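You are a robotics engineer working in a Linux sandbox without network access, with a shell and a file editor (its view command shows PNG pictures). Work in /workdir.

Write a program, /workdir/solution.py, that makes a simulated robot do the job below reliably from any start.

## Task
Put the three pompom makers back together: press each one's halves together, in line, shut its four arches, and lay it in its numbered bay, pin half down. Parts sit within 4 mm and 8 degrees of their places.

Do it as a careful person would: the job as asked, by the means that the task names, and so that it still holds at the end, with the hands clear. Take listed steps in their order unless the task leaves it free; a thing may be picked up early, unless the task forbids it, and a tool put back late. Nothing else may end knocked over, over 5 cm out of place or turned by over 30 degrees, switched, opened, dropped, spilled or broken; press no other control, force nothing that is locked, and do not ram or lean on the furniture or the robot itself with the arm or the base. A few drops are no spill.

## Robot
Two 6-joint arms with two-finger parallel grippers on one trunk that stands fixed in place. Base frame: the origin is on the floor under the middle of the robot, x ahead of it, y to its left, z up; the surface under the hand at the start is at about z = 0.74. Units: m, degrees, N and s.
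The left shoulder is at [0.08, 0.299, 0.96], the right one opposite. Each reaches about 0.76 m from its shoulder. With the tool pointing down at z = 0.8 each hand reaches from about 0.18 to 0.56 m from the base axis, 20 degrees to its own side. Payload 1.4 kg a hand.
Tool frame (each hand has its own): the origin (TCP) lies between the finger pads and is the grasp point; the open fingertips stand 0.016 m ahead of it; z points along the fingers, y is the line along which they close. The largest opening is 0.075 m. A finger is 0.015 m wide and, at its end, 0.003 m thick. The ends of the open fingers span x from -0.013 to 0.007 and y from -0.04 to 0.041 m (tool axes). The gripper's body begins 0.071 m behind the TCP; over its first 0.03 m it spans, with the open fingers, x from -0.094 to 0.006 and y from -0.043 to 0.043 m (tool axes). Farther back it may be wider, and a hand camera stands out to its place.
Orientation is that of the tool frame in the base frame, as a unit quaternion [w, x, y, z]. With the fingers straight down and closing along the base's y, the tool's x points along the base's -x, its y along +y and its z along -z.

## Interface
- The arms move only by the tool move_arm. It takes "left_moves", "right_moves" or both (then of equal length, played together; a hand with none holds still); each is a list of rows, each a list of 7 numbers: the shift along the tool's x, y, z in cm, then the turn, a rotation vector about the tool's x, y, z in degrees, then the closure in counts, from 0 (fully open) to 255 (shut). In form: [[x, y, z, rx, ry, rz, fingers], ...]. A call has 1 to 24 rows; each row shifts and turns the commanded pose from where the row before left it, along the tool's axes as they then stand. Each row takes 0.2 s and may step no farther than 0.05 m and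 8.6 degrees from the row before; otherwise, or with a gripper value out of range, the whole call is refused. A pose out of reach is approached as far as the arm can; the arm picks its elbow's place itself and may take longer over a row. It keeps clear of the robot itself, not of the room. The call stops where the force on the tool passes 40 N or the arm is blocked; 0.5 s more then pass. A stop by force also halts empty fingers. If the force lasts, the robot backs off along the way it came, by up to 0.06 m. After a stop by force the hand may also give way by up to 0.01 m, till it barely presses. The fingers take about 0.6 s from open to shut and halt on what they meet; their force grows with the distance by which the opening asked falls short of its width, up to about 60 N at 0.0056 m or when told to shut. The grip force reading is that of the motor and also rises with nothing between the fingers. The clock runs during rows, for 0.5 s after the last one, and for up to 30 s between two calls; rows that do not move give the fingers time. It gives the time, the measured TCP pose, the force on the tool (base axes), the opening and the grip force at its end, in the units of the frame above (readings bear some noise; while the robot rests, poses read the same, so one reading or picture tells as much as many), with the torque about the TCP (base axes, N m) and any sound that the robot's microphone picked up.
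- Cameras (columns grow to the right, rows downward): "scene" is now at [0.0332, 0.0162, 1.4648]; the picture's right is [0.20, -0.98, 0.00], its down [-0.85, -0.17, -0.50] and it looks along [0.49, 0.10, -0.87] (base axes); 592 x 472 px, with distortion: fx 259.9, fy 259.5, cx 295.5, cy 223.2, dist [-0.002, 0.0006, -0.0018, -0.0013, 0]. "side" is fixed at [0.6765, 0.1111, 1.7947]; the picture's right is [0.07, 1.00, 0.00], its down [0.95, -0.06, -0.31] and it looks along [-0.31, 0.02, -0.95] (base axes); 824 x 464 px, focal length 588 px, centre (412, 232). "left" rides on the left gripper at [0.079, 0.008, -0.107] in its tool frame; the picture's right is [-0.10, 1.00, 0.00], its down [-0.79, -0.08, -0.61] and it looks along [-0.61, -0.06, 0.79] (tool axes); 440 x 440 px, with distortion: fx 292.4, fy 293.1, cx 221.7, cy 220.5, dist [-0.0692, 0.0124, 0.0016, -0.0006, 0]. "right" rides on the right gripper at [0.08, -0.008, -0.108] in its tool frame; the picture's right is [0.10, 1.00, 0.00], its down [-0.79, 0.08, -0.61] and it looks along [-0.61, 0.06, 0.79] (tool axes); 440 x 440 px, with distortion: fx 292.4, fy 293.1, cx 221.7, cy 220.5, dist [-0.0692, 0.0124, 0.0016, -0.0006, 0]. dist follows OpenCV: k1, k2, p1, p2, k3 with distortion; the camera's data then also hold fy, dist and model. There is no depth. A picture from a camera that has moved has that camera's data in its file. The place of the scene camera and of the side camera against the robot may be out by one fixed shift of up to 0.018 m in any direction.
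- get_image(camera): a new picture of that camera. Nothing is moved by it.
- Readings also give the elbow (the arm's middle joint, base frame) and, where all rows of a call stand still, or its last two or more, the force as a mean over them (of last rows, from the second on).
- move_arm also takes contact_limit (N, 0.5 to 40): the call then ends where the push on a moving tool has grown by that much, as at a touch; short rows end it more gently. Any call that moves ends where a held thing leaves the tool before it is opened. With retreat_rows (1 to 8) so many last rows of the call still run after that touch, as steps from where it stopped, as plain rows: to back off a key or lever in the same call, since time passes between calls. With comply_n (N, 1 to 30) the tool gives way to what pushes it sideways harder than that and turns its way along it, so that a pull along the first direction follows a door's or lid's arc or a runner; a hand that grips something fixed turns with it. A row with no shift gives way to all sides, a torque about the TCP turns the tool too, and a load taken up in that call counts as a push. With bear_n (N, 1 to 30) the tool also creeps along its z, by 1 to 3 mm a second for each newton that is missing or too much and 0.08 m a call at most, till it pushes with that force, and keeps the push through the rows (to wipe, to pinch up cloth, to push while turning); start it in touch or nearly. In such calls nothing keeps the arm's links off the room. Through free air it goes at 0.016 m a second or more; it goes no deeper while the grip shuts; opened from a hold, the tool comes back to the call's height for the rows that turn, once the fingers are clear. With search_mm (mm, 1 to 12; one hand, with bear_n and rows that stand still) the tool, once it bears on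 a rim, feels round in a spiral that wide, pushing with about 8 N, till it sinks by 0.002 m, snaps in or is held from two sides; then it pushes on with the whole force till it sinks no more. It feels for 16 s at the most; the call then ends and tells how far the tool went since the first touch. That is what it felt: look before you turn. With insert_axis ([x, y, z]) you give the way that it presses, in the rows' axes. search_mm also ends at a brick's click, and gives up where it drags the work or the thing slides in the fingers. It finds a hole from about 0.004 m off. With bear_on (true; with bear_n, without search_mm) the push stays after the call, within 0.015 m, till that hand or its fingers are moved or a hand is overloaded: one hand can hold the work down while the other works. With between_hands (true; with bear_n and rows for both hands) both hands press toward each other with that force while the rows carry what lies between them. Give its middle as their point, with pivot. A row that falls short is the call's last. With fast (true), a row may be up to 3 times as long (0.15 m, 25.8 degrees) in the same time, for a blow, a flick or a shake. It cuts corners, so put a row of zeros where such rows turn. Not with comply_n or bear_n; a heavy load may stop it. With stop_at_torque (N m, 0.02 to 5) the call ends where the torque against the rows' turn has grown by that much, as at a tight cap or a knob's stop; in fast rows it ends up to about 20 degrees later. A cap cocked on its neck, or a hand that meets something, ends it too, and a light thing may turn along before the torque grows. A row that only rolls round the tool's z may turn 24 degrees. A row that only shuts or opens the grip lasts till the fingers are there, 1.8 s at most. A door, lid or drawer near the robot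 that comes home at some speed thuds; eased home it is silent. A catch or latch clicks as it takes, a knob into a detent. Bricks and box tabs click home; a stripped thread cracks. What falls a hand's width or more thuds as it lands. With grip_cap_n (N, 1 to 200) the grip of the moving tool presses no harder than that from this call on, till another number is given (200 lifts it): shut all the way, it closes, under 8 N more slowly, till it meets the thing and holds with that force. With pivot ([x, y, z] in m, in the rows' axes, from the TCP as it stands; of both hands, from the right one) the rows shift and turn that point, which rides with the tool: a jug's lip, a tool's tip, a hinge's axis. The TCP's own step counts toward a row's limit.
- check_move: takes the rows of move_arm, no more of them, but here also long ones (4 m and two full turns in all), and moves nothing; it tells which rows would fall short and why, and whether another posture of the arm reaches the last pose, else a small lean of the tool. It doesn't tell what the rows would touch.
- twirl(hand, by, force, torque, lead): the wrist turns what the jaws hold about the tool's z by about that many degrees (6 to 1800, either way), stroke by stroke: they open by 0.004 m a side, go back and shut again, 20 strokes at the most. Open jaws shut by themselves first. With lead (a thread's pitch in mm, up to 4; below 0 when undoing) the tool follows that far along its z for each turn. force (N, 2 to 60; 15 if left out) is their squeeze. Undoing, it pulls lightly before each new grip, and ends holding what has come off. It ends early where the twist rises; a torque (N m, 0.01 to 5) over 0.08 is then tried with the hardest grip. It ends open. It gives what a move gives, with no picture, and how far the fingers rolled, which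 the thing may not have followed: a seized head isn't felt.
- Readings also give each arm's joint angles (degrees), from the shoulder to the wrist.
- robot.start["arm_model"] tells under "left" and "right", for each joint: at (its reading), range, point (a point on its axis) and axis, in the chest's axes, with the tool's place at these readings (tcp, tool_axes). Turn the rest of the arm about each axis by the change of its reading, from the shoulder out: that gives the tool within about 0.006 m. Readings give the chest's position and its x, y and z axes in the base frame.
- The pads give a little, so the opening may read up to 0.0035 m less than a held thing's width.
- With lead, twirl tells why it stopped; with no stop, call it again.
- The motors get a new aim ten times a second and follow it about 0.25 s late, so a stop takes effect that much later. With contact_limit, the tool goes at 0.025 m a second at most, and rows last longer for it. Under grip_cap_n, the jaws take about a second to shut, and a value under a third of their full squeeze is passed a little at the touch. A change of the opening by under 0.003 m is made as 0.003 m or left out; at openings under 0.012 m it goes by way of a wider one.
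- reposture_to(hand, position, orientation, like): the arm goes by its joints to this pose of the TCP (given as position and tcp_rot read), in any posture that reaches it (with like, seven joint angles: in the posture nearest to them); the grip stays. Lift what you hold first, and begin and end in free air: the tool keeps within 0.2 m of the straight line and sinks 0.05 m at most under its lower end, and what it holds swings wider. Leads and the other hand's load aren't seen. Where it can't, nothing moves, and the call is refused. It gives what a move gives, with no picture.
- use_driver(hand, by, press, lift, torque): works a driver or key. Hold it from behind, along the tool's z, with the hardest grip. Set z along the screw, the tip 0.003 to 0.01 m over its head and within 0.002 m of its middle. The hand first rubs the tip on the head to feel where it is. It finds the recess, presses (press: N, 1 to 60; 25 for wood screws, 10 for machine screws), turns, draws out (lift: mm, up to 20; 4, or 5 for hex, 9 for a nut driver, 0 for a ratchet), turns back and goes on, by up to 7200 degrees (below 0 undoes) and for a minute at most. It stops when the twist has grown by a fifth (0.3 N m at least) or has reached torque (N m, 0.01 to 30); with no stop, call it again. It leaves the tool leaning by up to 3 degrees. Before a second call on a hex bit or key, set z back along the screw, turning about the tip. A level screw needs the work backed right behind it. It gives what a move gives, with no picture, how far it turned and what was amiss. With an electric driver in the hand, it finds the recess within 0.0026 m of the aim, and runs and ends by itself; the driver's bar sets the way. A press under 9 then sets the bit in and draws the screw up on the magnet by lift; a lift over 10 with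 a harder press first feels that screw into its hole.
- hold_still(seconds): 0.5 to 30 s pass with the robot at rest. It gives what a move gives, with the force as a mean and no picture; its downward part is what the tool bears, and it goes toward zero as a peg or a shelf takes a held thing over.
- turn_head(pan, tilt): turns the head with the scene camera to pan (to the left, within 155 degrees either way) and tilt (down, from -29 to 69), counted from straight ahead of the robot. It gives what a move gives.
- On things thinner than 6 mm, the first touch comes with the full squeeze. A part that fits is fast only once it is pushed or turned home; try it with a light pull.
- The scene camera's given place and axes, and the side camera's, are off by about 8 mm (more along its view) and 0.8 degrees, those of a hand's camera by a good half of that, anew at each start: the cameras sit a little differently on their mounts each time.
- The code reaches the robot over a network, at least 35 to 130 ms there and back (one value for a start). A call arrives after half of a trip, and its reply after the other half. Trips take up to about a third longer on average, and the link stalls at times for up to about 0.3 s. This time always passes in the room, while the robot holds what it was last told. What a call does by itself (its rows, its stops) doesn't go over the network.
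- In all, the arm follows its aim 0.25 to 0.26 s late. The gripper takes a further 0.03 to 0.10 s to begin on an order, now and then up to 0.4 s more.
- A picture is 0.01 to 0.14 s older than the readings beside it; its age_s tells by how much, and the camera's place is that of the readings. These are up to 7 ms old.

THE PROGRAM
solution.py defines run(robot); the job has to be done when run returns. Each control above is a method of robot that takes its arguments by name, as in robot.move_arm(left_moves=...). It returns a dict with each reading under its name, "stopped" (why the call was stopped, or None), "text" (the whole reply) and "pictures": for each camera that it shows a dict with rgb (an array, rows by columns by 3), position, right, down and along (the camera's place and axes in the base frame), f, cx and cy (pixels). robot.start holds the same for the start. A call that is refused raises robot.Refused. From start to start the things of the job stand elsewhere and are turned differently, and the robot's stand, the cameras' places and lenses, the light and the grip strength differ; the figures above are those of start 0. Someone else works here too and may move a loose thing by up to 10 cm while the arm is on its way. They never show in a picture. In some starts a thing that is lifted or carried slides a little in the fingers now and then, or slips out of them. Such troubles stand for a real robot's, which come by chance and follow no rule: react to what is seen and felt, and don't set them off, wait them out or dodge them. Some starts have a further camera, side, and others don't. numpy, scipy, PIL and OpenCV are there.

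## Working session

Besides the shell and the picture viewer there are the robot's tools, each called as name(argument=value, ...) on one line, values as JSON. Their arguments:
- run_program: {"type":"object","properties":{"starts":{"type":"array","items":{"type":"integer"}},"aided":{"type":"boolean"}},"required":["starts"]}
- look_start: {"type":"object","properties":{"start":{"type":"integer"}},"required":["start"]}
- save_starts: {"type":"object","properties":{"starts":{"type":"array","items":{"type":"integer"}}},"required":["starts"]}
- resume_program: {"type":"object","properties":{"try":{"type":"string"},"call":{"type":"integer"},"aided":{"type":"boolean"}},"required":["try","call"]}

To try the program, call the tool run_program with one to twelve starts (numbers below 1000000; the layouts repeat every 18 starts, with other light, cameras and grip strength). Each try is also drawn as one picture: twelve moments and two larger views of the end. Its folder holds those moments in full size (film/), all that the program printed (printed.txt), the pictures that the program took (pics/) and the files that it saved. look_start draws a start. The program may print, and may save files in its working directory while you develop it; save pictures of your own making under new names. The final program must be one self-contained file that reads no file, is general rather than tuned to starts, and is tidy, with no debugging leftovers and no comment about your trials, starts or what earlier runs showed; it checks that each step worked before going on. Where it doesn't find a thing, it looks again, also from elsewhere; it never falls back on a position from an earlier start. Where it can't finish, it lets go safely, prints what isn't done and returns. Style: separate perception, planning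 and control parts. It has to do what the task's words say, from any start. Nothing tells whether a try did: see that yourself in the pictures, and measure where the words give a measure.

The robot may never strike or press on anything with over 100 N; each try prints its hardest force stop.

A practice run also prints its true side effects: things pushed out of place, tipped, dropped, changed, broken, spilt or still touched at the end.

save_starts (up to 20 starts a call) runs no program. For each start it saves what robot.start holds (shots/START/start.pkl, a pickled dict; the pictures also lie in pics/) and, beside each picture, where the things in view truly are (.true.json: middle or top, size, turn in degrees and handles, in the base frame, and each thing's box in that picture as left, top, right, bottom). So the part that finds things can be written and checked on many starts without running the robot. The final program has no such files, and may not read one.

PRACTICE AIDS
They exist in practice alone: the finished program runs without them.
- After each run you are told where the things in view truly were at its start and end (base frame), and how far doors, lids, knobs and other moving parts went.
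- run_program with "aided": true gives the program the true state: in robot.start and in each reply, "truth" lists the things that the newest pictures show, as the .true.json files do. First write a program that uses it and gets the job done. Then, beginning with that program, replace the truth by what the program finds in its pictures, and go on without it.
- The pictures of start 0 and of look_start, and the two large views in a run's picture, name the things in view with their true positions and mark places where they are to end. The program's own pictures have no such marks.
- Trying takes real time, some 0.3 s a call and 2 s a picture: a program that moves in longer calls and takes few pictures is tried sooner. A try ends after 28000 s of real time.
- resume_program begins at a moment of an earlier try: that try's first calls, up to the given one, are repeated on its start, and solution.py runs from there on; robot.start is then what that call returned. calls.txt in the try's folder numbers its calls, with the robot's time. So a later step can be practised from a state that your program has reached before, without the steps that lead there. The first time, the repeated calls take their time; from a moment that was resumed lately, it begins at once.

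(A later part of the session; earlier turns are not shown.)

```bash
cd /workdir; sed -n 1290,1730p solution.py
```

```text
    def _unwinding(self):
        """Commands that take the strain out of joints that press on something."""
        wound = self.lead - np.clip(self.lead, -2 * self.FRICTION, 2 * self.FRICTION)
        return [self.joints + self.lead - wound * share for share in (0.5, 1) if wound.any()]

    def _drive(self, track, touching=False):
        """Follows the track, leading each joint that has to move by its friction."""
        lead, commands, anchor = np.clip(self.lead, -self.FRICTION / 2, self.FRICTION / 2), [], track[0]
        for joints in track[1:]:
            moving = np.abs(joints - anchor) > self.STILL
            lead = np.where(moving, self.FRICTION * np.clip((joints - anchor) / (2 * self.STILL), -1, 1), lead)
            anchor = np.where(moving, joints, anchor)
            commands.append(joints + lead)
        self._send(self._unwinding() + commands)
        if not touching:
            trust = np.interp(np.abs(self.joints - track[0]) / DEG, (0.1, 0.2, 2, 10), (0, 0.3, 0.3, 0.8))
            self.lead = np.clip(self.lead + trust * (lead - self.lead), -1.25 * self.FRICTION, 1.25 * self.FRICTION)

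    def move(self, *goals, step=0.02, touching=False):
        """Moves along straight lines; touching says that the tool may end up held back by something."""
        self._drive(self._track(goals, step), touching)

    def rise(self, height):
        """Goes straight up by this much; an arm near its limits keeps its wrist still and lets the tool lean."""
        track, count, weights = [self.joints], int(height / 0.01) + 1, np.repeat([1, 0.05], 3)[:, None]
        for _ in range(count if height > 0 else 0):
            free = (np.arange(6) != WRIST) | (self.arm.ease(track[-1]) > 7 * DEG)
            rates = self.arm.forward(track[-1])[1] * weights * free
            track.append(np.clip(track[-1] + np.linalg.pinv(rates)[:, 2] * height / count, *self.arm.limits.T))
        self._drive(track)

    def nudge(self, goal, within=1 * MM, slack=1.0, tries=4):
        """Corrects a small error of position, as far as small turns of the joints can; in height, slack times as much will do."""
        weight = np.array([1, 1, 1 / slack])
        for _ in range(tries):
            tool, rates = self.arm.forward(self.joints)
            error, rates = (goal - tool)[:3, 3] * weight, rates[:3, self.NUDGING] * weight[:, None]
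            turns = np.linalg.solve(rates.T @ rates + 0.04 ** 2 * np.eye(3), rates.T @ error)
            if np.linalg.norm(rates @ turns) < within:
                return
            self._drive([self.joints, self.joints + 0.9 * turns @ np.eye(6)[self.NUDGING]])

    def go(self, goal):
        """Swings through free air to a pose, the tool's point on a straight line where the arm allows."""
        start, target = self.pose, self.arm.reach(goal)
        count = int(max(distance(start, goal) / 0.03, np.abs(target - self.joints).sum() / (9 * DEG),
                        np.linalg.norm(difference(start, goal)[3:]) / (5 * DEG))) + 1
        shares = np.r_[np.arange(count), count - 0.5, count - 0.15, count][:, None] / count
        between = self.joints + (target - self.joints) * shares
        poses = self.arm.tool(between)
        poses[:, :3, 3] = start[:3, 3] + (goal - start)[:3, 3] * shares
        straight, reached = self.arm.solve(poses, between)
        self._drive(straight if reached.all() else between)

    def park(self):
        if not self.parked:
            self.go(self.home)

    def bear_down(self, force, point=(0, 0, TIP), rows=4):
        """Winds the soft joints up so that this point of the tool bears down on what it touches."""
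        tool, rates = self.arm.forward(self.joints)
        lead = rates.T @ np.r_[0, 0, -force, np.cross(tool[:3, :3] @ point, (0, 0, -force))] / self.STIFFNESS
        self._send([self.joints + self.lead + (lead - self.lead) * share for share in np.arange(1, rows + 1) / rows])

    def open(self, gap=MAX_GAP):
        closure, self.load = round(255 * (1 - min(gap / MAX_GAP, 1))), None
        if closure != self.closure:
            self._send(self._unwinding())
            self.closure = closure
            self._send([self.joints + self.lead])

    def shut(self, force):
        if self.closure != 255:
            self.closure = 255
            self._send([self.joints + self.lead] * 3, grip_cap_n=force)

    def view(self):
        return HandView(self, self.robot.get_image(camera=self.side)["pictures"][self.side])


# =============================================================================================
# Planning: grips, ways and places to work
# =============================================================================================

FROM_PADS = shift(-1.5 * MM, 0, -9.5 * MM)      # the TCP, from where the pads grip
FROM_TIPS = shift(-1.5 * MM, 0, -TIP)
FAR_LOOK, HUB_LOOK, NEAR_LOOK, JUST_SHORT = (shift(z=-back * MM) for back in (90, 60, 35, 12))
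HUB_TOP = shift(z=17 * MM)
STAND_FRONT, STAND_TOP = 0.15, 0.835
BULKS = np.array([(0, 0, 16, 48), (0, 0, -80, 64), (80, 0, -107, 50)]) * MM      # balls around the hand: x, y, z, radius
SWEEP_START, SWEEP_END = 218 * DEG, -9 * DEG
SWEPT_END = {"right": 0, "left": 1}
BENCH_YAW, BENCH_SPAN = -55 * DEG, 0.22
DETOUR = 1.5                                    # cost of setting a thing down once more


@dataclass(frozen=True)
class Hold:
    """A way to grip a part: the pads' height on it, its width there, and the cost of each heading."""
    height: float
    width: float
    opening: float
    force: float
    headings: dict

    def clearance(self, grips, body):
        """How far the closing fingers stay from the bits of the part that stand out beyond its gripped width."""
        points = thinned(body.at(np.eye(4)).faces().reshape(-1, 3), 2.5 * MM)
        x, y, z = np.moveaxis(apply_all(np.linalg.inv(grips), points[points[:, 2] > self.height - 8 * MM]), -1, 0)
        outside = np.maximum(z - TIP, np.maximum(x - 9 * MM, 0.82 * (-5.25 * MM - x) - 0.57 * (TIP - z)))
        return np.where((np.abs(y) > self.width / 2 + 2.5 * MM) & (np.abs(y) < self.opening / 2 + 8 * MM), outside, 1).min(1)

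    def grips(self, body, pitch_weight):
        """Tool poses in the part's frame, with their costs."""
        headings = np.unique([*self.headings, *np.negative([*self.headings])])
        options = list(product(headings, (0, 180), (-20, -10, 0, 10, 20, 28, 35, 40, 45)))
        grips = np.array([shift(z=self.height) @ tool_down((heading + flip) * DEG, pitch * DEG) @ FROM_PADS
                          for heading, flip, pitch in options])
        heading, _, pitch = np.array(options).T
        grazing = 3 * ramp(pitch, 20, 45) ** 2 + 5 * ramp(self.clearance(grips, body), 6 * MM, 0) ** 2
        return grips, pitch_weight * (pitch / 30) ** 2 + grazing + [self.headings[angle] for angle in np.abs(heading)]


def hold_for(name, body):
    """A pin half is taken by its boss, a shut maker by its upper ring, all else by the disc on top."""
    size, kind = name
    if kind == "pin":
        return Hold(-3.5 * MM, 8.3 * MM, 26 * MM, 25, dict.fromkeys(range(0, 81, 20), 0))
    if kind == "maker" and is_shut(body):
        return Hold(6.5 * MM, size * MM, (size + 15) * MM, 30, {0: 0, 15: 0, 28: 0.1, 38: 0.25})
    return Hold(14.5 * MM, disc_width(size) - 1.6 * MM, disc_width(size) + 16 * MM, 40, {0: 0.3, 15: 0, 30: 0.1})


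def is_shut(body):
    """Whether all arches are at their catches or home."""
    return np.abs(body.angles).max() < 18 * DEG


def sweep_point(size, side, angle):
    """Where the fingertips push, in the maker's frame, when that hand's arches stand at this angle; they come in on a spiral."""
    hinge = turn(z=SWEPT_END[side] * np.pi) @ shift(hinge_reach(size), 0, -8 * MM) @ turn(z=angle)
    crown = np.array([-hinge_reach(size), -(size / 2 + 3) * MM, 0])
    return pose(apply(hinge, crown * (1 + 13 * MM * ramp(angle, WIDE_OPEN, SWEEP_START) / np.linalg.norm(crown))))


def sweep_zone(size):
    """Points, in the maker's frame, over which arches and fingertips pass."""
    reach = hinge_reach(size)
    arches = polar(np.linspace(0.2, 1, 6)[:, None] * (2 * reach + 11 * MM), np.linspace(180, 355, 24) * DEG)
    fingers = polar(np.linspace(0.5, 1, 3)[:, None] * (np.hypot(reach, size / 2 * MM) + 24 * MM), np.linspace(0, 90, 9) * DEG)
    one_end = at_height(np.r_[arches.reshape(-1, 2), fingers.reshape(-1, 2)] + (reach, 0), 0)
    return np.r_[one_end, -one_end]


def thinned(points, spacing):
    return points[np.unique(np.rint(points / spacing), axis=0, return_index=True)[1]]


def footprint(body):
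    return thinned(body.at(np.eye(4)).faces().reshape(-1, 3) * (1, 1, 0), 7 * MM)


def wireframe(corners, spacing):
    shares = np.linspace(0, 1, 12)[:, None, None, None]
    return thinned((corners[:, None] * shares + corners * (1 - shares)).reshape(-1, 3), spacing)


@lru_cache(None)
def hand_points(gap):
    """Points on the parts of the fingers and of the gripper that can come near the board."""
    fingers = np.concatenate([wireframe(hull, 7 * MM) for hull in finger_hulls(gap)])
    body = np.concatenate([wireframe(hull[hull[:, 2] > -0.1], 22 * MM) for hull in BODY_HULLS])
    return fingers[fingers[:, 2] > -20 * MM], body


def strain(arm, tools):
    """Cost of having the tool at each pose; infinite out of reach and at the robot's stand."""
    flat = tools.reshape(-1, 4, 4)
    seeds, cost = arm.posture(flat), np.full(len(flat), np.inf)
    wrists = np.linalg.norm(flat[:, :2, 3] - 0.2 * flat[:, :2, 2] - arm.points[0, :2], axis=1)
    likely = np.flatnonzero((np.abs(seeds[:, 5]) < 135 * DEG) & (wrists < 0.62))
    joints, reached = arm.solve(flat[likely], seeds[likely], 1e-3, 9)
    as_read, ease = arm.tool(joints, False), arm.ease(joints)
    bulks = apply_all(as_read, BULKS[:, :3])
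    spare = (np.hypot((bulks[..., 0] - STAND_FRONT).clip(0), (bulks[..., 2] - STAND_TOP).clip(0)) - BULKS[:, 3]).min(1)
    spare = np.minimum(spare, as_read[:, 0, 3] - 0.215)
    stretch = 2 * ramp(joints[:, ELBOW], 58 * DEG, 44 * DEG) ** 2 + 5 * ramp(joints[:, ELBOW], 48 * DEG, 39 * DEG) ** 2
    cost[likely] = np.where(reached & (spare > 0) & (ease > 3 * DEG) & (joints[:, ELBOW] > 38 * DEG),
                            2 * ramp(spare, 20 * MM, 0) ** 2 + 2 * ramp(ease, 12 * DEG, 3 * DEG) ** 2 + stretch, np.inf)
    return cost.reshape(tools.shape[:-2])


def ahead_of(tool, forward, leftward=0.0, up=0.0):
    """The tool pose shifted as seen along its heading."""
    return pose(apply(turn(z=heading_of(tool)), (forward, leftward, up))) @ tool


def within_easy_reach(hand, tool):
    """This tool pose, or one that is shifted and turned a little where that spares the arm much strain."""
    changes = np.array(list(product((0, -1, 1), repeat=3)))
    tools = np.array([displaced(tool, np.r_[x, y, 0, 0, 0, yaw]) for x, y, yaw in changes * (20 * MM, 20 * MM, 12 * DEG)])
    return tools[np.argmin(strain(hand.arm, tools) + 1.5 * np.abs(changes).sum(1))]


def outlook(hand, over, body):
    """A tool pose near this one from which the camera sees the body past the fingers and their load."""
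    def bearings(points):
        return points[:, :2] / points[:, 2:].clip(0.01)

    shifts = np.array(list(product((-25, 0, 25), (-60, -40, 40, 60), (10, 30)))) * MM
    tools, to_camera = np.array([ahead_of(over, *step) for step in shifts]), inverse(hand.arm.mount())
    load = thinned(hand.load.body.faces().reshape(-1, 3), 4 * MM)
    hanging = load - HALF_HEIGHT * hand.load.body.pose[:3, 2]
    screen = cKDTree(bearings(apply(to_camera, np.r_[load, hanging, hand_points(hand.gap)[0]])))
    points, costs = thinned(body.faces().reshape(-1, 3), 5 * MM), strain(hand.arm, tools) + np.linalg.norm(shifts, axis=1) / 0.05
    for index, tool in enumerate(tools):
        seen = bearings(apply(to_camera @ inverse(tool), points))
        costs[index] += 8 * np.mean((screen.query(seen)[0] < 0.04) | (np.abs(seen).max(1) > 0.72))
    return tools[np.argmin(costs)]


class Ground:
    """How far each point over the board is from each thing that lies there."""

    def __init__(self, board, things):
        self.board, self.low = board, board[:2, 3] - BOARD_HALF - 0.2
        self.shape = np.int32((BOARD_HALF + 0.2) * 2 / CELL)
        self.away, self.top = {}, {}
        for name, body in things.items():
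            faces, edges = body.faces(), np.zeros(self.shape, np.uint8)
            cv2.polylines(edges, list(np.int32((faces[..., :2] - self.low)[..., ::-1] / CELL + 0.5)), True, 1)
            cv2.drawContours(edges, cv2.findContours(edges, cv2.RETR_EXTERNAL, cv2.CHAIN_APPROX_SIMPLE)[0], -1, 1, -1)
            self.away[name], self.top[name] = cv2.distanceTransform(1 - edges, cv2.DIST_L2, 5) * CELL, faces[..., 2].max()

    def cells(self, points):
        cells = np.int32((points[..., :2] - self.low) / CELL + 0.5).clip(0, self.shape - 1)
        return cells[..., 0] * self.shape[1] + cells[..., 1]

    def rooms(self, points):
        """For each thing, how near each set of points comes to it, seen from above."""
        cells = self.cells(points)
        return {name: away.ravel()[cells].min(-1) for name, away in self.away.items()}

    def crowding(self, tools, gap, without):
        """Cost of how near a hand at each pose comes to things, to the board and to the card behind it."""
        fingers, body = (apply_all(tools, points) for points in hand_points(gap))
        points = np.concatenate([fingers, body], -2)
        cells, clear = self.cells(points), body[..., 2].min(-1) - BOARD_TOP - 5 * MM
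        for name in set(self.away) - set(without):
            gaps = np.hypot(self.away[name].ravel()[cells], (points[..., 2] - self.top[name]).clip(0))
            clear = np.minimum(clear, gaps.min(-1))
        behind = points[..., 0] - 0.15 * (points[..., 2] - BOARD_TOP) - self.board[0, 3] - BOARD_HALF[0]
        return 6 * ramp(clear, 12 * MM, 0) ** 2 + 4 * ramp(behind.max(-1), -20 * MM, 30 * MM) ** 2


@dataclass
class Transfer:
    """A hand takes a part with this grip and carries it through these poses, the last being where it is to lie."""
    cost: float
    hand: Hand = None
    hold: Hold = None
    grip: np.ndarray = None
    path: np.ndarray = None
    final: bool = True


@dataclass
class Bench:
    """A place at which a maker can be joined and shut, and what has to make room first."""
    cost: float
    place: np.ndarray = None
    blockers: tuple = ()


class Planner:
    """Weighs the options for the scene as it is now; whim adds chance, so that a retry goes another way."""

    def __init__(self, hands, board, things, whim):
        self.hands, self.board, self.things, self.whim = hands, board, things, whim
        self.ground = Ground(board, things)

    def _places(self, height, yaws, margin, spacing):
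        xs, ys = (np.arange(-(half // step), half // step + 1) * step for half, step in zip(BOARD_HALF - margin, spacing))
        return np.array([level(*apply(self.board, (x, y, height)), yaw) for x, y, yaw in product(xs, ys, yaws)])

    def _edge_cost(self, places):
        inside = (BOARD_HALF - np.abs(apply(inverse(self.board), places[:, :3, 3])[:, :2])).min(1)
        return np.where(inside > 0.03, ramp(inside, 0.08, 0.04) ** 2, np.inf)

    def _carry_path(self, name, start, goal, swing):
        """Level poses just high enough to pass over everything, from above the start down to the goal."""
        path = np.array([level(*(start[:3, 3] + (goal - start)[:3, 3] * share), yaw_of(start) + swing * share)
                         for share in np.linspace(0, 1, 5)])
        rooms = self.ground.rooms(apply_all(path, footprint(self.things[name])))
        tops = [self.ground.top[other] for other, room in rooms.items() if other != name and room.min() < 0.04]
        carried = path.copy()
        carried[:, 2, 3] = max([BOARD_TOP + 16 * MM] + tops) + 14 * MM + REST[name[1]]
        return np.r_[carried, path[-1:]]

    def transfer(self, name, start, goal, base=None):
        """The best way to carry a part in one go; base is the thing that it is put on or into."""
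        hold, without = hold_for(name, self.things[name]), [name, base, *company(self.things, name)]
        grips, costs = hold.grips(self.things[name], 3.0 if base and base != HOLDER else 0.7)
        costs = costs + self.ground.crowding(start @ grips, hold.opening, without)
        swing = wrap(yaw_of(goal) - yaw_of(start), np.pi)
        paths = [self._carry_path(name, start, goal, turned) for turned in (swing, swing - np.copysign(np.pi, swing))]
        best = Transfer(np.inf)
        for hand in self.hands:
            taking = costs + strain(hand.arm, np.array([start @ grips, start @ grips @ FAR_LOOK])).max(0)
            for path, turning in zip(paths, (abs(swing), np.pi - abs(swing))):
                able = np.flatnonzero(taking < best.cost)
                total = taking[able] + 0.15 * turning + self.whim(len(able)) + strain(hand.arm, path[-1] @ grips[able])
                able, total = able[total < best.cost], total[total < best.cost]
                total += self.ground.crowding(path[-1] @ grips[able], hold.opening, without)
                total += strain(hand.arm, path[:-1, None] @ grips[able]).max(0) / 2
                if total.min(initial=np.inf) < best.cost:
                    best = Transfer(total.min(), hand, hold, grips[able[total.argmin()]], path)
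        return best

    def pinch(self, name):
        """The best way to squeeze both rings of a maker at once; from fingers that lean far, it could squirt out."""
        hold, place = Hold(-3 * MM, name[0] * MM, (name[0] + 23) * MM, 30, {0: 0, 15: 0, 28: 0.6}), self.things[name].pose
        grips, costs = hold.grips(self.things[name], 2.0)
        costs = costs + self.ground.crowding(place @ grips, hold.opening, [name]) + self.whim(len(grips))
        best = Transfer(np.inf)
        for hand in self.hands:
            total = costs + 0.2 * hand.parked + strain(hand.arm, np.array([place @ grips, place @ grips @ FAR_LOOK])).max(0)
            if total.min() < best.cost:
                best = Transfer(total.min(), hand, hold, grips[total.argmin()])
        if not best.hand:
            raise Setback(f"the {title(name)} is out of reach")
        return best

    def free_spots(self, name, count, keep_free=None):
        """Handy places where a part can be set down, the best first."""
        body, side = self.things[name], {"pin": 1, "socket": -1, "maker": 0}[name[1]]
        places = self._places(REST[name[1]], np.arange(6) * 30 * DEG, 0.04, (0.025, 0.03))
        points = apply_all(places, footprint(body))
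        room = np.min([room for other, room in self.ground.rooms(points).items() if other != name], 0)
        if keep_free is not None:
            room = np.minimum(room, cKDTree(keep_free[:, :2]).query(points[..., :2], distance_upper_bound=0.05)[0].min(1) - 0.01)
        cost = np.linalg.norm(places[:, :2, 3] - (0.38, 0.24 * side), axis=1) / 0.1 + self._edge_cost(places)
        cost = cost + np.where(room > 8 * MM, 3 * ramp(room, 30 * MM, 8 * MM) ** 2, np.inf) + self.whim(len(places))
        return [places[index] for index in np.argsort(cost)[:count] if np.isfinite(cost[index])]

    def route(self, name, goal, base=None):
        """The next transfer toward a goal: to the goal itself, or to a spot from which a better grip can be had."""
        start = self.things[name].pose
        best = self.transfer(name, start, goal, base)
        least = best.cost
        for spot in self.free_spots(name, 24) if least > DETOUR + 0.5 else ():
            onward = self.transfer(name, spot, goal, base).cost + DETOUR
            if onward + 0.3 < least:
                first = self.transfer(name, start, spot)
                if onward + first.cost / 2 < least:
                    best, least = replace(first, final=False), onward + first.cost / 2
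        if not np.isfinite(least):
            raise Setback(f"no way was found to carry the {title(name)}")
        return best

    def aside(self, name, keep_free):
        """A spot for a part that has to make room."""
        spots = self.free_spots(name, 16, keep_free)
        if not spots:
            raise Setback(f"there is no room for the {title(name)}")
        costs = [self.transfer(name, self.things[name].pose, spot).cost + 0.05 * rank for rank, spot in enumerate(spots)]
        return spots[np.argmin(costs)]

    def _leans(self, size, places, without):
        """Cost of shutting a maker at each place, and for each hand the lean that suits there."""
        pitches = np.array([0, -12, 15, 28]) * DEG
        total, chosen = 0, {}
        for hand in self.hands:
            leans = np.array([tool_down(75 * DEG, pitch, -35 * DEG * hand.sign) @ FROM_TIPS for pitch in pitches])
            low = [sweep_point(size, hand.side, angle) for angle in np.linspace(SWEEP_START, SWEEP_END, 5)]
            stations = np.array([*(point @ leans for point in low), raised(low[0], 0.04) @ leans, HUB_TOP @ leans @ HUB_LOOK])
            tools = places[:, None, None] @ stations
            crowding = self.ground.crowding(tools[:, :5], 0.0, without).max(1)
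            cost = strain(hand.arm, tools).max(1) + crowding + (pitches / (25 * DEG)) ** 2
            total, chosen[hand.side] = total + cost.min(1), leans[cost.argmin(1)]
        return total, chosen

    def _joining_cost(self, size, place):
        """Cost of bringing the socket half onto a pin half here, directly or with a change of grip."""
        socket = size, "socket"
        grips, costs = hold_for(socket, None).grips(self.things[socket], 3.0)
        regripped = DETOUR + min((strain(hand.arm, place @ grips) + costs).min() for hand in self.hands)
        return min(regripped, self.transfer(socket, self.things[socket].pose, place, (size, "pin")).cost)

    def bench(self, size):
        """The best place to join and shut the maker of this size."""
        joined = (size, "maker") in self.things
        lower = (size, "maker" if joined else "pin")
        places = self._places(HALF_HEIGHT, np.array([-40, -55, -70, -85]) * DEG, 0.04, (0.0125, 0.025))
        places = np.r_[[levelled(self.things[lower].facing(BENCH_YAW).pose)], places[np.abs(places[:, 1, 3]) < BENCH_SPAN]]
        rooms = self.ground.rooms(apply_all(places, sweep_zone(size)))
        del rooms[lower]
        if not joined:
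            rooms[size, "socket"] = self.ground.rooms(apply_all(places, footprint(self.things[lower])))[size, "socket"]
        fixed = [HOLDER, *company(self.things, HOLDER)]
        cost = self._edge_cost(places) + self.whim(len(places)) + DETOUR * (np.arange(len(places)) > 0)
        cost += 4 * (places[:, 1, 3] / BENCH_SPAN) ** 4 + 0.3 * ((yaw_of(places) - BENCH_YAW) / (20 * DEG)) ** 2
        for name, room in rooms.items():
            cost = cost + np.where(room > 8 * MM, ramp(room, 20 * MM, 8 * MM) ** 2, np.inf if name in fixed else DETOUR)
        blockers = [tuple(name for name, room in rooms.items() if room[index] <= 8 * MM) for index in range(len(places))]
        benches = []
        for group in sorted(set(blockers), key=len):
            limit = min((bench.cost for bench in benches), default=np.inf) + DETOUR
            own = np.flatnonzero([others == group for others in blockers] & (cost < limit))
            if len(own):
                total = cost[own] + self._leans(size, places[own], [lower, (size, "socket"), *group])[0]
                benches += [Bench(total[index], places[own[index]], group) for index in np.argsort(total)[:40]]
        best = Bench(np.inf)
        for bench in sorted(benches, key=lambda bench: bench.cost)[:30]:
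            if bench.cost < best.cost and not joined:
                bench.cost += self._joining_cost(size, bench.place)
            best = min(best, bench, key=lambda bench: bench.cost)
        return best

    def leans_at(self, size, place):
        """Each hand's lean for shutting a maker where it lies."""
        cost, leans = self._leans(size, place[None], [(size, "maker")])
        if not np.isfinite(cost[0]):
            raise Setback(f"the {title((size, 'maker'))} is out of one hand's reach")
        return {side: lean[0] for side, lean in leans.items()}


def survey_pose(hand, board, outward, whim):
    """A tool pose from which the camera overlooks the board's depth, this far to the hand's side of its middle."""
    poses, costs = [], []
    sideways, heading = 0.04 * np.tanh(whim(1) - whim(1))[0], 0.4 * np.tanh(whim(1) - whim(1))[0]
    for pitch, height, short in product(np.arange(-10, 26, 5) * DEG, (0.34, 0.32, 0.3, 0.27, 0.24), np.arange(5) * 0.04):
        axes = tool_down(heading - hand.sign * short / 0.3, pitch)
        before = BOARD_HALF[0] + 0.045 + height * np.tan(pitch)
        camera = board[:3, 3] + (-before, hand.sign * (outward + short) + sideways, height)
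        poses.append(pose(camera) @ axes @ pose(-hand.arm.mount()[:3, 3]))
        costs.append(((pitch - 5 * DEG) / (15 * DEG)) ** 2 + (0.34 - height + short) / 0.04)
    return poses[np.argmin(costs + strain(hand.arm, np.array(poses)))]


# =============================================================================================
```

```bash
cd /workdir; sed -n 1730,2302p solution.py | head -c 29500
```

```text
# =============================================================================================
# Perception: the scene as last seen
# =============================================================================================

FIRM = 0.003                    # freedom of an arch that nothing has touched


def freedom_in_grip(body, slide=3 * MM):
    return freedom(body, slide, slide, slide / 0.05, slide / 0.05, FIRM)


def bay_offset(holder, maker, size):
    """Shift and turn of a maker from its place in the holder."""
    return difference(bay_pose(holder, size), maker.facing(yaw_of(holder)).pose)


def with_sighting(found, sighting):
    """The sightings by kind, with this one in place of those of its kind or at its place, if it is better than they."""
    own = sighting.name[1]
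    rivals = [kind for kind, other in found.items() if kind == own or overlap(other.fit.body, sighting.fit.body)]
    if best_of([*map(found.get, rivals), sighting]) is not sighting:
        return found
    return {kind: other for kind, other in found.items() if kind not in rivals} | {own: sighting}


class Scene:
    """The board and the things on it; every sighting also improves the calibration."""

    def __init__(self, hands):
        self.board, self.things, self.joined = None, {}, set()
        self.calibration = Calibration(hand.arm for hand in hands)

    def see_fingers(self, hand):
        view = hand.view()
        guess = view.fingers.pop()
        fit, = fit_bodies(view, [guess], freedoms=[freedom(guess, 6 * MM, 6 * MM, 0.3 * DEG, 0.3 * DEG)])
        self.calibration.see_fingers(hand.arm, apply(inverse(view.camera) @ fit.body.pose, (0, 0, TIP)))
        self.calibration.solve()

    def see_board(self, picture):
        score, board = find_board(View(picture, camera_pose(picture)))
        self.board = board if score > 0.25 else None

    def look(self, hand):
        view = hand.view()
        view.mark_board(self.board)
        return view

    def put(self, name, body):
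        """Sets where a thing is; what lies in the holder goes along with it."""
        if name == HOLDER:
            for other in company(self.things, HOLDER) if HOLDER in self.things else ():
                inside = self.things[other]
                self.things[other] = inside.at(body.pose @ inverse(self.things[HOLDER].pose) @ inside.pose)
            body = Body(holder_mesh(), body.pose)
        self.things[name] = body

    def remove(self, name):
        self.calibration.forget(name)
        return self.things.pop(name, None)

    def note(self, *sightings):
        """Things that lie on the bare board tell how the camera truly stands."""
        in_camera = []
        for sighting in sightings:
            name, body = sighting.name, sighting.fit.body
            self.put(name, body.facing(yaw_of(self.things[name].pose)) if name in self.things else body)
            in_camera.append(inverse(sighting.view.camera) @ self.things[name].pose)
        for sighting, seen in zip(sightings, in_camera):
            name, view = sighting.name, sighting.view
            if name == HOLDER or on_board(self.board, self.things[name].pose[:3, 3]) and not company(self.things, name):
                self.calibration.see_lying(view.arm, view.joints, name, seen, sighting.fit, BOARD_TOP + REST[name[1]])
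        self.calibration.solve()
        for sighting, seen in zip(sightings, in_camera):
            sighting.view.follow_calibration()
            self.put(sighting.name, self.things[sighting.name].at(sighting.view.camera @ seen))

    def search_holder(self, view):
        top, known = TopView([view], self.board, 0.012), [laden_holder(self.things)] if HOLDER in self.things else []
        guesses = known + [Body(known[0].mesh if known else holder_mesh(), top.find_holder())]
        sighting = best_of(sight(top, HOLDER, guess, slide=0.03, rise=0.03) for guess in guesses)
        if sighting and sighting.fit.agreement > 0.6:
            self.note(sighting)
            return True
        return False

    def search_parts(self, views):
        """Finds all parts anew in views of the whole board, the most striking colours first."""
        holder = self.things[HOLDER]
        taken, known = [], holder.faces()[np.isin(holder.mesh.material, list(LABEL.values()))]
        for size in reversed(SIZES):
            for view in views:
                view.follow_calibration()
            top = TopView(views, self.board, 0.026 if size in self.joined else 0.012, known)
            top.rule_out_behind(self.things[HOLDER].pose)
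            found = self._search_size(top, size, taken)
            for kind in {"pin", "socket", "maker"} - set(found):
                self.remove((size, kind))
            self.note(*found.values())
            taken += [sighting.fit.body for sighting in found.values()]
            known = np.concatenate([known, *(sighting.fit.body.faces() for sighting in found.values())])
            if "maker" not in found and len(found) == 2:
                self.joined.discard(size)
            elif "maker" in found and size not in self.joined:
                self.split(size)

    def _search_size(self, top, size, taken):
        """A maker or its two halves: where they were, or else wherever they show."""
        def complete():
            return any(all(kind in found and found[kind].fit.agreement > 0.8 for kind in kinds) for kinds in (("maker",), halves))

        halves, found = ("pin", "socket"), {}
        expected = ("maker",) if size in self.joined else halves
        if size in self.joined:
            in_its_bay = Body(part_mesh(size, "maker"), bay_pose(self.things[HOLDER].pose, size), np.zeros(4))
            self.things.setdefault((size, "maker"), in_its_bay)
        for name in {(size, kind) for kind in expected} & set(self.things):
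            last = self.things[name]
            if HOLDER in company(self.things, name):
                sighting = sight(top, name, last, laden_holder(self.things, name),
                                 slide=3 * MM, rise=2 * MM, tilt=0.03, spin=0.05, swing=0.02)
                if sighting:
                    return {name[1]: sighting}
            else:
                guess = last.at(raised(last.pose, top.resting_height(name[1], *last.pose[:2, 3]) - last.pose[2, 3]))
                if sighting := sight(top, name, guess, slide=0.01, rise=0.008, tilt=0.05, swing=0.05):
                    found[name[1]] = sighting
        for kinds, openings in ((expected, (0, WIDE_OPEN)), (("maker", *halves), ANY_OPENING)):
            if not complete():
                for sighting in filter(None, islice(recognise_parts(top, size, kinds, openings, taken), 8)):
                    found = with_sighting(found, sighting)
                    if complete():
                        break
        if all(kind in found for kind in halves):
            return {kind: found[kind] for kind in halves}
        return {"maker": found["maker"]} if "maker" in found else found

    def split(self, size):
        """Counts a maker as two halves that only lie on each other."""
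        maker = self.remove((size, "maker"))
        self.joined.discard(size)
        for kind, angles in zip(("pin", "socket"), maker.angles.reshape(2, 2)):
            self.things[size, kind] = Body(part_mesh(size, kind), maker.pose, angles)

    def _look_at(self, hand, name):
        """A view and the bodies that have to be fitted to see this thing, itself first; others in the holder are left out."""
        view, names = self.look(hand), [name] + company(self.things, name) * (name != HOLDER)
        for other in set(company(self.things, HOLDER)) - set(names) if HOLDER in names else ():
            in_front = view.silhouette(hand.carried.faces(), 9) if hand.load else 0
            view.usable *= 1 - view.silhouette(self.things[other].faces(), 13) * (1 - in_front)
        return view, {name: self.things[name] for name in names}

    def locate(self, hand, name, reach=0.015, swing=0.05):
        """Measures a thing that should be within about this reach of where it was last seen."""
        view, group = self._look_at(hand, name)
        guesses, freedoms = list(group.values()), [freedom(body, reach, reach / 3, 0.04, swing=swing) for body in group.values()]
        if hand.load:
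            guesses.append(hand.carried)
            freedoms.append(freedom_in_grip(hand.carried))
        fits = best_fits(view, guesses, freedoms, [WIDE_BY_COLOUR, NEAR_BY_SHADE] + [FAR_BY_COLOUR] * (len(group) == 1))
        if len(fits) == 1 and name != HOLDER:
            others = np.concatenate([body.faces() for other, body in self.things.items() if other != name])
            fits = [ColourEvidence(view, name[0], others).corrected(fits[0])]
        change = fits[0].body.change_from(guesses[0])
        if not convincing(fits[0], name) or np.linalg.norm(change[:2]) > 0.025 or abs(change[5]) > 20 * DEG:
            self.calibration.forget(name)
            raise Setback(f"the {title(name)} is not where it was")
        if hand.load and convincing(fits[-1], hand.load.name):
            hand.load.body = fits[-1].body.at(inverse(hand.pose) @ fits[-1].body.pose)
        self.note(*reversed([Sighting(other, view, fit) for other, fit in zip(group, fits)]))
        return self.things[name]

    def see_load(self, hand):
        """Measures how the part sits in the fingers."""
        view, freedoms = self.look(hand), [freedom_in_grip(hand.carried, 5 * MM)]
        fit, = best_fits(view, [hand.carried], freedoms, (NEAR_BY_SHADE, NEAR_BY_COLOUR, WIDE_BY_COLOUR))
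        if not convincing(fit, hand.load.name, tracked=True):
            raise Setback(f"the {title(hand.load.name)} is not in the fingers as it should be")
        hand.load.body = fit.body.at(inverse(hand.pose) @ fit.body.pose)

    def still_lies(self, hand, pin):
        """Whether the pin half shows on the board, beside where it would hang if it had come along with the socket half."""
        view, guess = self.look(hand), self.things[pin]
        view.usable *= view.clear_of_fingers * (1 - view.silhouette(joined(pin[0], guess, hand.carried).faces(), 9))
        try:
            fit, = fit_bodies(view, [guess], (), NEAR_BY_SHADE, [freedom(guess, 5 * MM, 2 * MM, 0.02, 0.05, FIRM)])
        except Setback:
            return False
        return convincing(fit, pin)

    def see_over(self, hand, base):
        """Measures the load and the half-hidden thing close under it in one picture; gives the place of that thing."""
        (view, _), lower = self._look_at(hand, base), self.things[base].at(levelled(self.things[base].pose))

        def fit_both(stages, slide=0.3 * MM):
            freedoms = [freedom(lower, 3 * MM, 0.4 * MM, 0.005, 0.015, FIRM), freedom_in_grip(hand.carried, slide)]
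            return fit_bodies(view, [lower, hand.carried], (), stages, freedoms)

        # In coarse pixels, the little that shows of the lower thing is easily mistaken for the shadow beside it.
        as_held = max(fit_both(CLOSE_BY_SHADE), fit_both(CLOSEST_BY_SHADE), key=lambda fits: fits[0].agreement)
        after_slide = fit_both(NEAR_BY_SHADE, 4 * MM)
        below, held = after_slide if any(a.agreement > b.agreement + 0.03 for a, b in zip(after_slide, as_held)) else as_held
        if not (convincing(below, base, tracked=True) and convincing(held, hand.load.name, tracked=True)):
            raise Setback(f"the {title(hand.load.name)} is not over the {title(base)}")
        hand.load.body = held.body.at(inverse(hand.pose) @ held.body.pose)
        return levelled(below.body.pose)


# =============================================================================================
# The job
# =============================================================================================

INNER_STATIONS, OUTER_STATIONS = (0.0, 0.16), (0.32, 0.42)          # of the survey, sideways from the board's middle
HEAD_POSES = ((0, 55), (25, 55), (-25, 55), (0, 65), (0, 40))       # pan and tilt in degrees
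PRESS_FORCES, LATCHING_FORCE = (24, 29), 50                         # newtons
GRIPPED_WITHIN, LATCHED_WITHIN = 3.5 * MM, 1.2 * MM                 # of the width that the fingers should read
SPREAD_IN_BAY = 5 * MM                                              # wider fingers could push against the bay's walls
MAX_SETBACKS, MAX_SETBACKS_IN_A_ROW = 20, 8


@dataclass(frozen=True)
class Fitting:
    """How a part goes home: lined up at some height within some play along x and y,
    and sent a little beyond its seat; it may stay this short of it."""
    hover: float
    play: tuple
    beyond: float
    short: float


PIN_FIT = Fitting(13 * MM, (0.8 * MM, 0.8 * MM), 2 * MM, 6 * MM)
BAY_FIT = Fitting(20 * MM, (1.4 * MM, 0.9 * MM), 5 * MM, 2.4 * MM)


class Job:
    def __init__(self, robot):
        self.robot = robot
        self.hands = left, right = [Hand(robot, side) for side in SIDES]
        left.partner, right.partner = right, left
        self.scene, self.swept, self.seated = Scene(self.hands), set(), set()
        self.things = self.scene.things
        self.begun = dict.fromkeys(SIZES, 0)
        self.setbacks_in_a_row, self.chance = 0, np.random.default_rng(0)

    def whim(self, count):
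        return self.chance.random(count) * np.clip(0.5 * (self.setbacks_in_a_row - 1), 0, 3)

    def planner(self):
        return Planner(self.hands, self.scene.board, self.things, self.whim)

    # ----- Looking round

    def get_ready(self):
        """Clears the head's view, lets each camera see its own fingers, and finds the board."""
        for hand in self.hands:
            hand.open()
            hand.park()
            self.scene.see_fingers(hand)
        for pan, tilt in HEAD_POSES:
            self.robot.turn_head(pan=pan, tilt=tilt)
            self.scene.see_board(self.robot.get_image(camera="scene")["pictures"]["scene"])
            if self.scene.board is not None:
                return
        raise Setback("the board was not found")

    def survey(self):
        """Looks the whole board over with both hands' cameras."""
        views, holder_seen = [], False
        first = min(self.hands, key=lambda hand: hand.parked)
        first.partner.park()
        for hand, outward in product((first, first.partner), INNER_STATIONS + OUTER_STATIONS):
            hand.open()
            hand.go(survey_pose(hand, self.scene.board, outward, self.whim))
            views.append(self.scene.look(hand))
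            if outward in INNER_STATIONS:
                holder_seen |= self.scene.search_holder(views[-1])
        if not holder_seen:
            raise Setback("the holder was not found")
        self.scene.search_parts(views)
        self.seated = {size for size in self.seated if self.in_bay(size, (9 * MM, 9 * MM, 6 * MM), 10 * DEG)}

    def in_bay(self, size, within, askew):
        maker = self.things.get((size, "maker"))
        if not maker or not is_shut(maker):
            return False
        offset = bay_offset(self.things[HOLDER].pose, maker, size)
        return (np.abs(offset[:3]) < within).all() and np.abs(offset[3:]).max() < askew

    # ----- Taking and setting down

    def take(self, name, transfer):
        """Grips a part under the camera's eye and lifts it."""
        hand, hold, place = transfer.hand, transfer.hold, self.approach(name, transfer)
        grip = place @ transfer.grip
        hand.move(grip, step=4 * MM)
        hand.nudge(grip, 1.2 * MM)
        hand.shut(hold.force)
        if abs(hand.gap - hold.width) > GRIPPED_WITHIN:
            raise Setback(f"the grip on the {title(name)} failed")
        hand.load = Load(name, self.scene.remove(name).at(inverse(hand.pose) @ place), hand.gap, hand.pose)
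        hand.move(raised(hand.pose, (transfer.path[0] - place)[2, 3]), step=0.01)
        self.scene.see_load(hand)

    def approach(self, name, transfer):
        """Measures a part from afar and from close by, brings the fingers just short of their grip, and gives its place."""
        hand = transfer.hand
        hand.partner.park()
        hand.open()
        hand.go(self.things[name].pose @ transfer.grip @ FAR_LOOK)
        hand.move(settled(self.scene.locate(hand, name, 0.03).pose) @ transfer.grip @ NEAR_LOOK, step=0.015)
        place = settled(self.scene.locate(hand, name).pose)
        hand.open(transfer.hold.opening)
        hand.move(place @ transfer.grip @ JUST_SHORT, step=0.01)
        hand.nudge(place @ transfer.grip @ JUST_SHORT, slack=2)
        return place

    def release(self, hand, spread=15 * MM):
        """Lets go of the load where it is, spreading the fingers by this much, and draws the hand back."""
        self.things[hand.load.name] = hand.carried
        hand.move(hand.pose, touching=True)
        hand.open(hand.gap + spread)
        hand.rise(0.05)
        hand.open()

    def set_down(self, hand, place):
        name = hand.load.name
        hand.move(raised(hand.holding_at(place), 8 * MM), step=0.01)
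        hand.move(raised(hand.holding_at(place), -4 * MM), step=3 * MM, touching=True)
        self.release(hand)
        self.scene.locate(hand, name)

    def fetch(self, name, goal, base=None):
        """Gets a part into a hand with a grip that suits the goal, setting it down on the way if need be."""
        for _ in range(3):
            transfer = self.planner().route(name, goal, base)
            self.take(name, transfer)
            if transfer.final:
                return transfer
            self.deliver(transfer)
        raise Setback(f"no good grip on the {title(name)} was found")

    def deliver(self, transfer):
        hand = transfer.hand
        hand.move(*hand.holding_at(transfer.path[1:-1]))
        self.scene.see_load(hand)
        self.set_down(hand, transfer.path[-1])

    def lower_onto(self, hand, base, seat, fitting):
        """Lines the load up over its seat on the base and lowers it home."""
        def holding(height):
            return raised(hand.holding_at(home), height)

        home = levelled(self.things[base].pose) @ seat
        hand.move(holding(fitting.hover + 15 * MM), holding(fitting.hover + 2 * MM), step=0.01)
        for leniency in np.r_[1, 1, np.linspace(1, 2, 10)]:
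            home = self.scene.see_over(hand, base) @ seat
            offset = difference(home, hand.carried.pose)
            if hand.arm.reach(holding(0))[ELBOW] < LEAST_BEND + 5 * DEG:
                break
            askew, astray = np.abs(offset[3:]).max(), np.abs(offset[:3] - (0, 0, fitting.hover)).max()
            if askew > 3 * DEG * leniency or astray > 8 * MM * leniency:
                hand.move(holding(fitting.hover + 2 * MM), step=0.01)
            elif np.linalg.norm(offset[:2] @ home[:2, :2] / fitting.play) > leniency:
                hand.nudge(pose((0, 0, fitting.hover) - offset[:3]) @ hand.pose, 0.4 * MM, slack=3)
            else:
                hand.move(raised(hand.pose, -offset[2] - fitting.beyond), step=2 * MM, touching=True)
                if (hand.carried.pose - home)[2, 3] < fitting.short * np.sqrt(leniency) or "snap" in hand.heard:
                    return
                hand.move(raised(hand.pose, fitting.hover), holding(fitting.hover + 2 * MM), step=4 * MM)
        raise Setback(f"the {title(hand.load.name)} does not go home on the {title(base)}")

    # ----- The three steps for each maker

    def join(self, size):
        """Sets the socket half on the pin, presses it home, and lifts it to see that the pin half comes along."""
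        pin, socket = (size, "pin"), (size, "socket")
        stacked = socket in company(self.things, pin)
        transfer = self.fetch(socket, levelled(self.things[pin].pose), pin)
        hand = transfer.hand
        self.things[pin] = self.things[pin].facing(yaw_of(transfer.path[-1]))
        way = hand.holding_at(transfer.path[1:-1])
        beside = outlook(hand, way[-1], self.things[pin])
        hand.move(*way[:-1], beside)
        presses = 0
        while not (presses or stacked) or self.scene.still_lies(hand, pin):
            if presses == 3:
                raise Setback(f"the halves of the {title((size, 'maker'))} do not hold together")
            self.scene.locate(hand, pin, 0.03)
            self.lower_onto(hand, pin, np.eye(4), PIN_FIT)
            self.scene.calibration.forget(pin)
            hand.load.rest = hand.pose
            for force in PRESS_FORCES:
                hand.bear_down(force, hand.load.body.pose[:3, 3])
                if "snap" in hand.heard:
                    break
            hand.move(raised(hand.load.rest, 25 * MM), step=5 * MM)
            hand.move(beside, step=0.01)
            presses += 1
        lower = self.scene.remove(pin)
        maker = joined(size, lower, hand.carried)
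        hand.load = replace(hand.load, name=(size, "maker"), body=maker.at(hand.load.body.pose))
        self.scene.joined.add(size)
        self.scene.see_load(hand)
        hand.move(way[-1], step=0.015)
        self.set_down(hand, levelled(lower.pose))

    def shut(self, size):
        """Sweeps both ends shut, and once more, a little farther, where an arch still stands open."""
        name = size, "maker"
        self.things[name] = self.things[name].facing(BENCH_YAW)
        sweepers = self.hands
        for last_angle in SWEEP_END * np.array([1, 1.6, 2.2]):
            leans = self.planner().leans_at(size, levelled(self.things[name].pose))
            places = self.stand_by(name, leans)
            for hand in sweepers:
                self.sweep(hand, size, places, leans, last_angle)
            self.scene.calibration.forget(name)
            self.things[name] = Body(part_mesh(size, "maker"), places[hand], np.full(4, 5 * DEG))
            hand.partner.park()
            gaps = self.scene.locate(hand, name, swing=0.2).angles.reshape(2, 2).max(0)
            sweepers = [hand for hand in self.hands if gaps[SWEPT_END[hand.side]] > 13 * DEG]
            if not sweepers:
                break
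        if not is_shut(self.things[name]):
            raise Setback(f"the arches of the {title(name)} are not shut")
        self.swept.add(size)

    def stand_by(self, name, leans):
        """Brings both hands, fingers shut, over a maker; gives its place as each hand sees it."""
        seen = {}
        for hand in sorted(self.hands, key=lambda hand: hand.parked):
            hand.shut(20)
            if hand.gap > 3 * MM:
                raise Setback(f"the {hand.side} hand's fingers have caught on something")
            hand.go(levelled(self.things[name].pose) @ HUB_TOP @ leans[hand.side] @ HUB_LOOK)
            place = self.scene.locate(hand, name, 0.03).pose
            seen[hand] = inverse(hand.pose) @ place
        return {hand: levelled(hand.pose @ seen[hand]) for hand in self.hands}

    @staticmethod
    def sweep(hand, size, places, leans, last_angle):
        """The hand pushes the two arches of its end round their hinge, while its partner holds the hub down."""
        def at(angle):
            return places[hand] @ sweep_point(size, hand.side, angle) @ leans[hand.side]

        helper, start = hand.partner, hand.pose
        hub = places[helper] @ HUB_TOP @ leans[helper.side]
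        helper.move(raised(hub, 15 * MM), step=0.015)
        helper.nudge(raised(hub, 15 * MM), slack=2)
        helper.move(raised(hub, -2 * MM), step=3 * MM, touching=True)
        helper.bear_down(10)
        hand.move(raised(at(SWEEP_START), 0.04))
        hand.move(at(SWEEP_START), step=0.01, touching=True)
        hand.move(*map(at, np.linspace(SWEEP_START, 20 * DEG, 21)[1:]), step=0.015, touching=True)
        hand.move(*map(at, np.linspace(20 * DEG, last_angle, 7)[1:]), touching=True)
        hand.move(at(25 * DEG), raised(at(25 * DEG), 0.04), start, step=0.01)
        helper.move(raised(hub, 20 * MM), hub @ HUB_LOOK, step=0.015)

    def latch(self, name):
        """Pinches all four arches at once; they are only as narrow as the ring when they are latched."""
        pinch = self.planner().pinch(name)
        hand, hold = pinch.hand, pinch.hold
        hand.move(self.approach(name, pinch) @ pinch.grip, step=4 * MM)
        self.scene.calibration.forget(name)
        hand.shut(hold.force)
        if hand.gap > hold.width + LATCHED_WITHIN:
            for force in (LATCHING_FORCE, hold.force):
                hand.open(hold.opening)
                hand.shut(force)
        if not -GRIPPED_WITHIN < hand.gap - hold.width < LATCHED_WITHIN:
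            self.swept.discard(name[0])
            raise Setback(f"the arches of the {title(name)} are not shut")
        self.things[name] = Body(self.things[name].mesh, self.things[name].pose, np.zeros(4))
        hand.open(hold.opening)
        hand.rise(0.055)

    def seat(self, size):
        """Lays the maker in its bay and looks whether it lies there."""
        name = size, "maker"
        if not company(self.things, name):
            self.latch(name)
        transfer = self.fetch(name, bay_pose(self.things[HOLDER].pose, size), HOLDER)
        hand = transfer.hand
        flipped = abs(wrap(yaw_of(transfer.path[-1]) - yaw_of(self.things[HOLDER].pose))) > np.pi / 2
        way = hand.holding_at(transfer.path[1:-1])
        hand.move(*way[:-2], within_easy_reach(hand, ahead_of(way[-1], -65 * MM, up=15 * MM)))
        self.scene.locate(hand, HOLDER, 0.03)
        hand.move(way[-1])
        self.lower_onto(hand, HOLDER, bay_pose(np.eye(4), size) @ turn(z=np.pi * flipped), BAY_FIT)
        self.release(hand, SPREAD_IN_BAY)
        self.scene.locate(hand, name, 4 * MM)
        if not self.in_bay(size, (7 * MM, 5 * MM, 3.5 * MM), 5 * DEG):
            raise Setback(f"the {title(name)} does not lie in its bay")
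        self.seated.add(size)

    def finish_one(self):
        """Takes the maker that is easiest now through all the steps that it still needs."""
        todo = [size for size in SIZES if size not in self.seated]
        seen = set(self.things)
        at_hand = [size for size in todo if (size, "maker") in seen or {(size, "pin"), (size, "socket")} <= seen]
        if not at_hand or at_hand != todo and self.setbacks_in_a_row < 3:
            raise Setback("not all parts were found")
        for size in self.swept.intersection(at_hand) if self.setbacks_in_a_row < 4 else ():
            if (size, "maker") in self.things and is_shut(self.things[size, "maker"]):
                return self.seat(size)
        for size in at_hand:
            if (size, "pin") in self.things and (size, "socket") in company(self.things, (size, "pin")):
                return self.join(size)
        planner = self.planner()
        benches = {size: planner.bench(size) for size in at_hand}
        size = min(benches, key=lambda size: benches[size].cost + self.begun[size])
        bench = benches[size]
        if not np.isfinite(bench.cost):
            raise Setback("there is no room to work")
        self.begun[size] += 1
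        for name in bench.blockers:
            self.deliver(self.fetch(name, self.planner().aside(name, apply(bench.place, sweep_zone(size)))))
        lower = (size, "maker") if (size, "maker") in self.things else (size, "pin")
        if np.abs(difference(levelled(self.things[lower].facing(BENCH_YAW).pose), bench.place)).max() > 1e-3:
            self.deliver(self.fetch(lower, bench.place))
        if lower[1] == "pin":
            self.join(size)
        self.shut(size)
        self.seat(size)

    # ----- Setbacks

    def let_go(self, hand):
        """Puts back what the hand holds and brings the hand clear."""
        if hand.load:
            hand.rise(BOARD_TOP + 0.075 - hand.pose[2, 3])
            hand.go(raised(hand.load.rest, 0.05))
            hand.move(hand.load.rest, step=4 * MM, touching=True)
            self.release(hand)
        if hand.gap > 3 * MM and hand.closure == 255:
            hand.open(hand.gap + 15 * MM)
        hand.rise(BOARD_TOP + 0.09 - hand.pose[2, 3])
        hand.park()
        hand.open()

    def clear_hands(self):
        for hand in self.hands:
            for attempt in range(6):
                try:
                    self.let_go(hand)
                    break
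                except Exception as trouble:
                    print(f"While letting go: {trouble}.")
                    if attempt >= 3:
                        hand.load = None

    def run(self):
        setbacks = 0
        while setbacks < MAX_SETBACKS and self.setbacks_in_a_row < MAX_SETBACKS_IN_A_ROW:
            try:
                if self.scene.board is None:
                    self.get_ready()
                self.survey()
                if len(self.seated) == len(SIZES):
                    break
                self.finish_one()
                self.setbacks_in_a_row = 0
            except Exception as trouble:        # whatever went wrong, the hands let go and the job starts from a fresh look
                print(f"Looking again, because {trouble}.")
                setbacks, self.setbacks_in_a_row = setbacks + 1, self.setbacks_in_a_row + 1
                self.clear_hands()
        self.clear_hands()
        for size in SIZES:
            print(f"The {title((size, 'maker'))} " + ("lies shut in its bay." if size in self.seated else "is NOT done."))


def run(robot):
    Job(robot).run()
```

```bash
cd /workdir; sed -n 1730,2302p solution.py | tail -c +29501
```

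```text
(no output)
```

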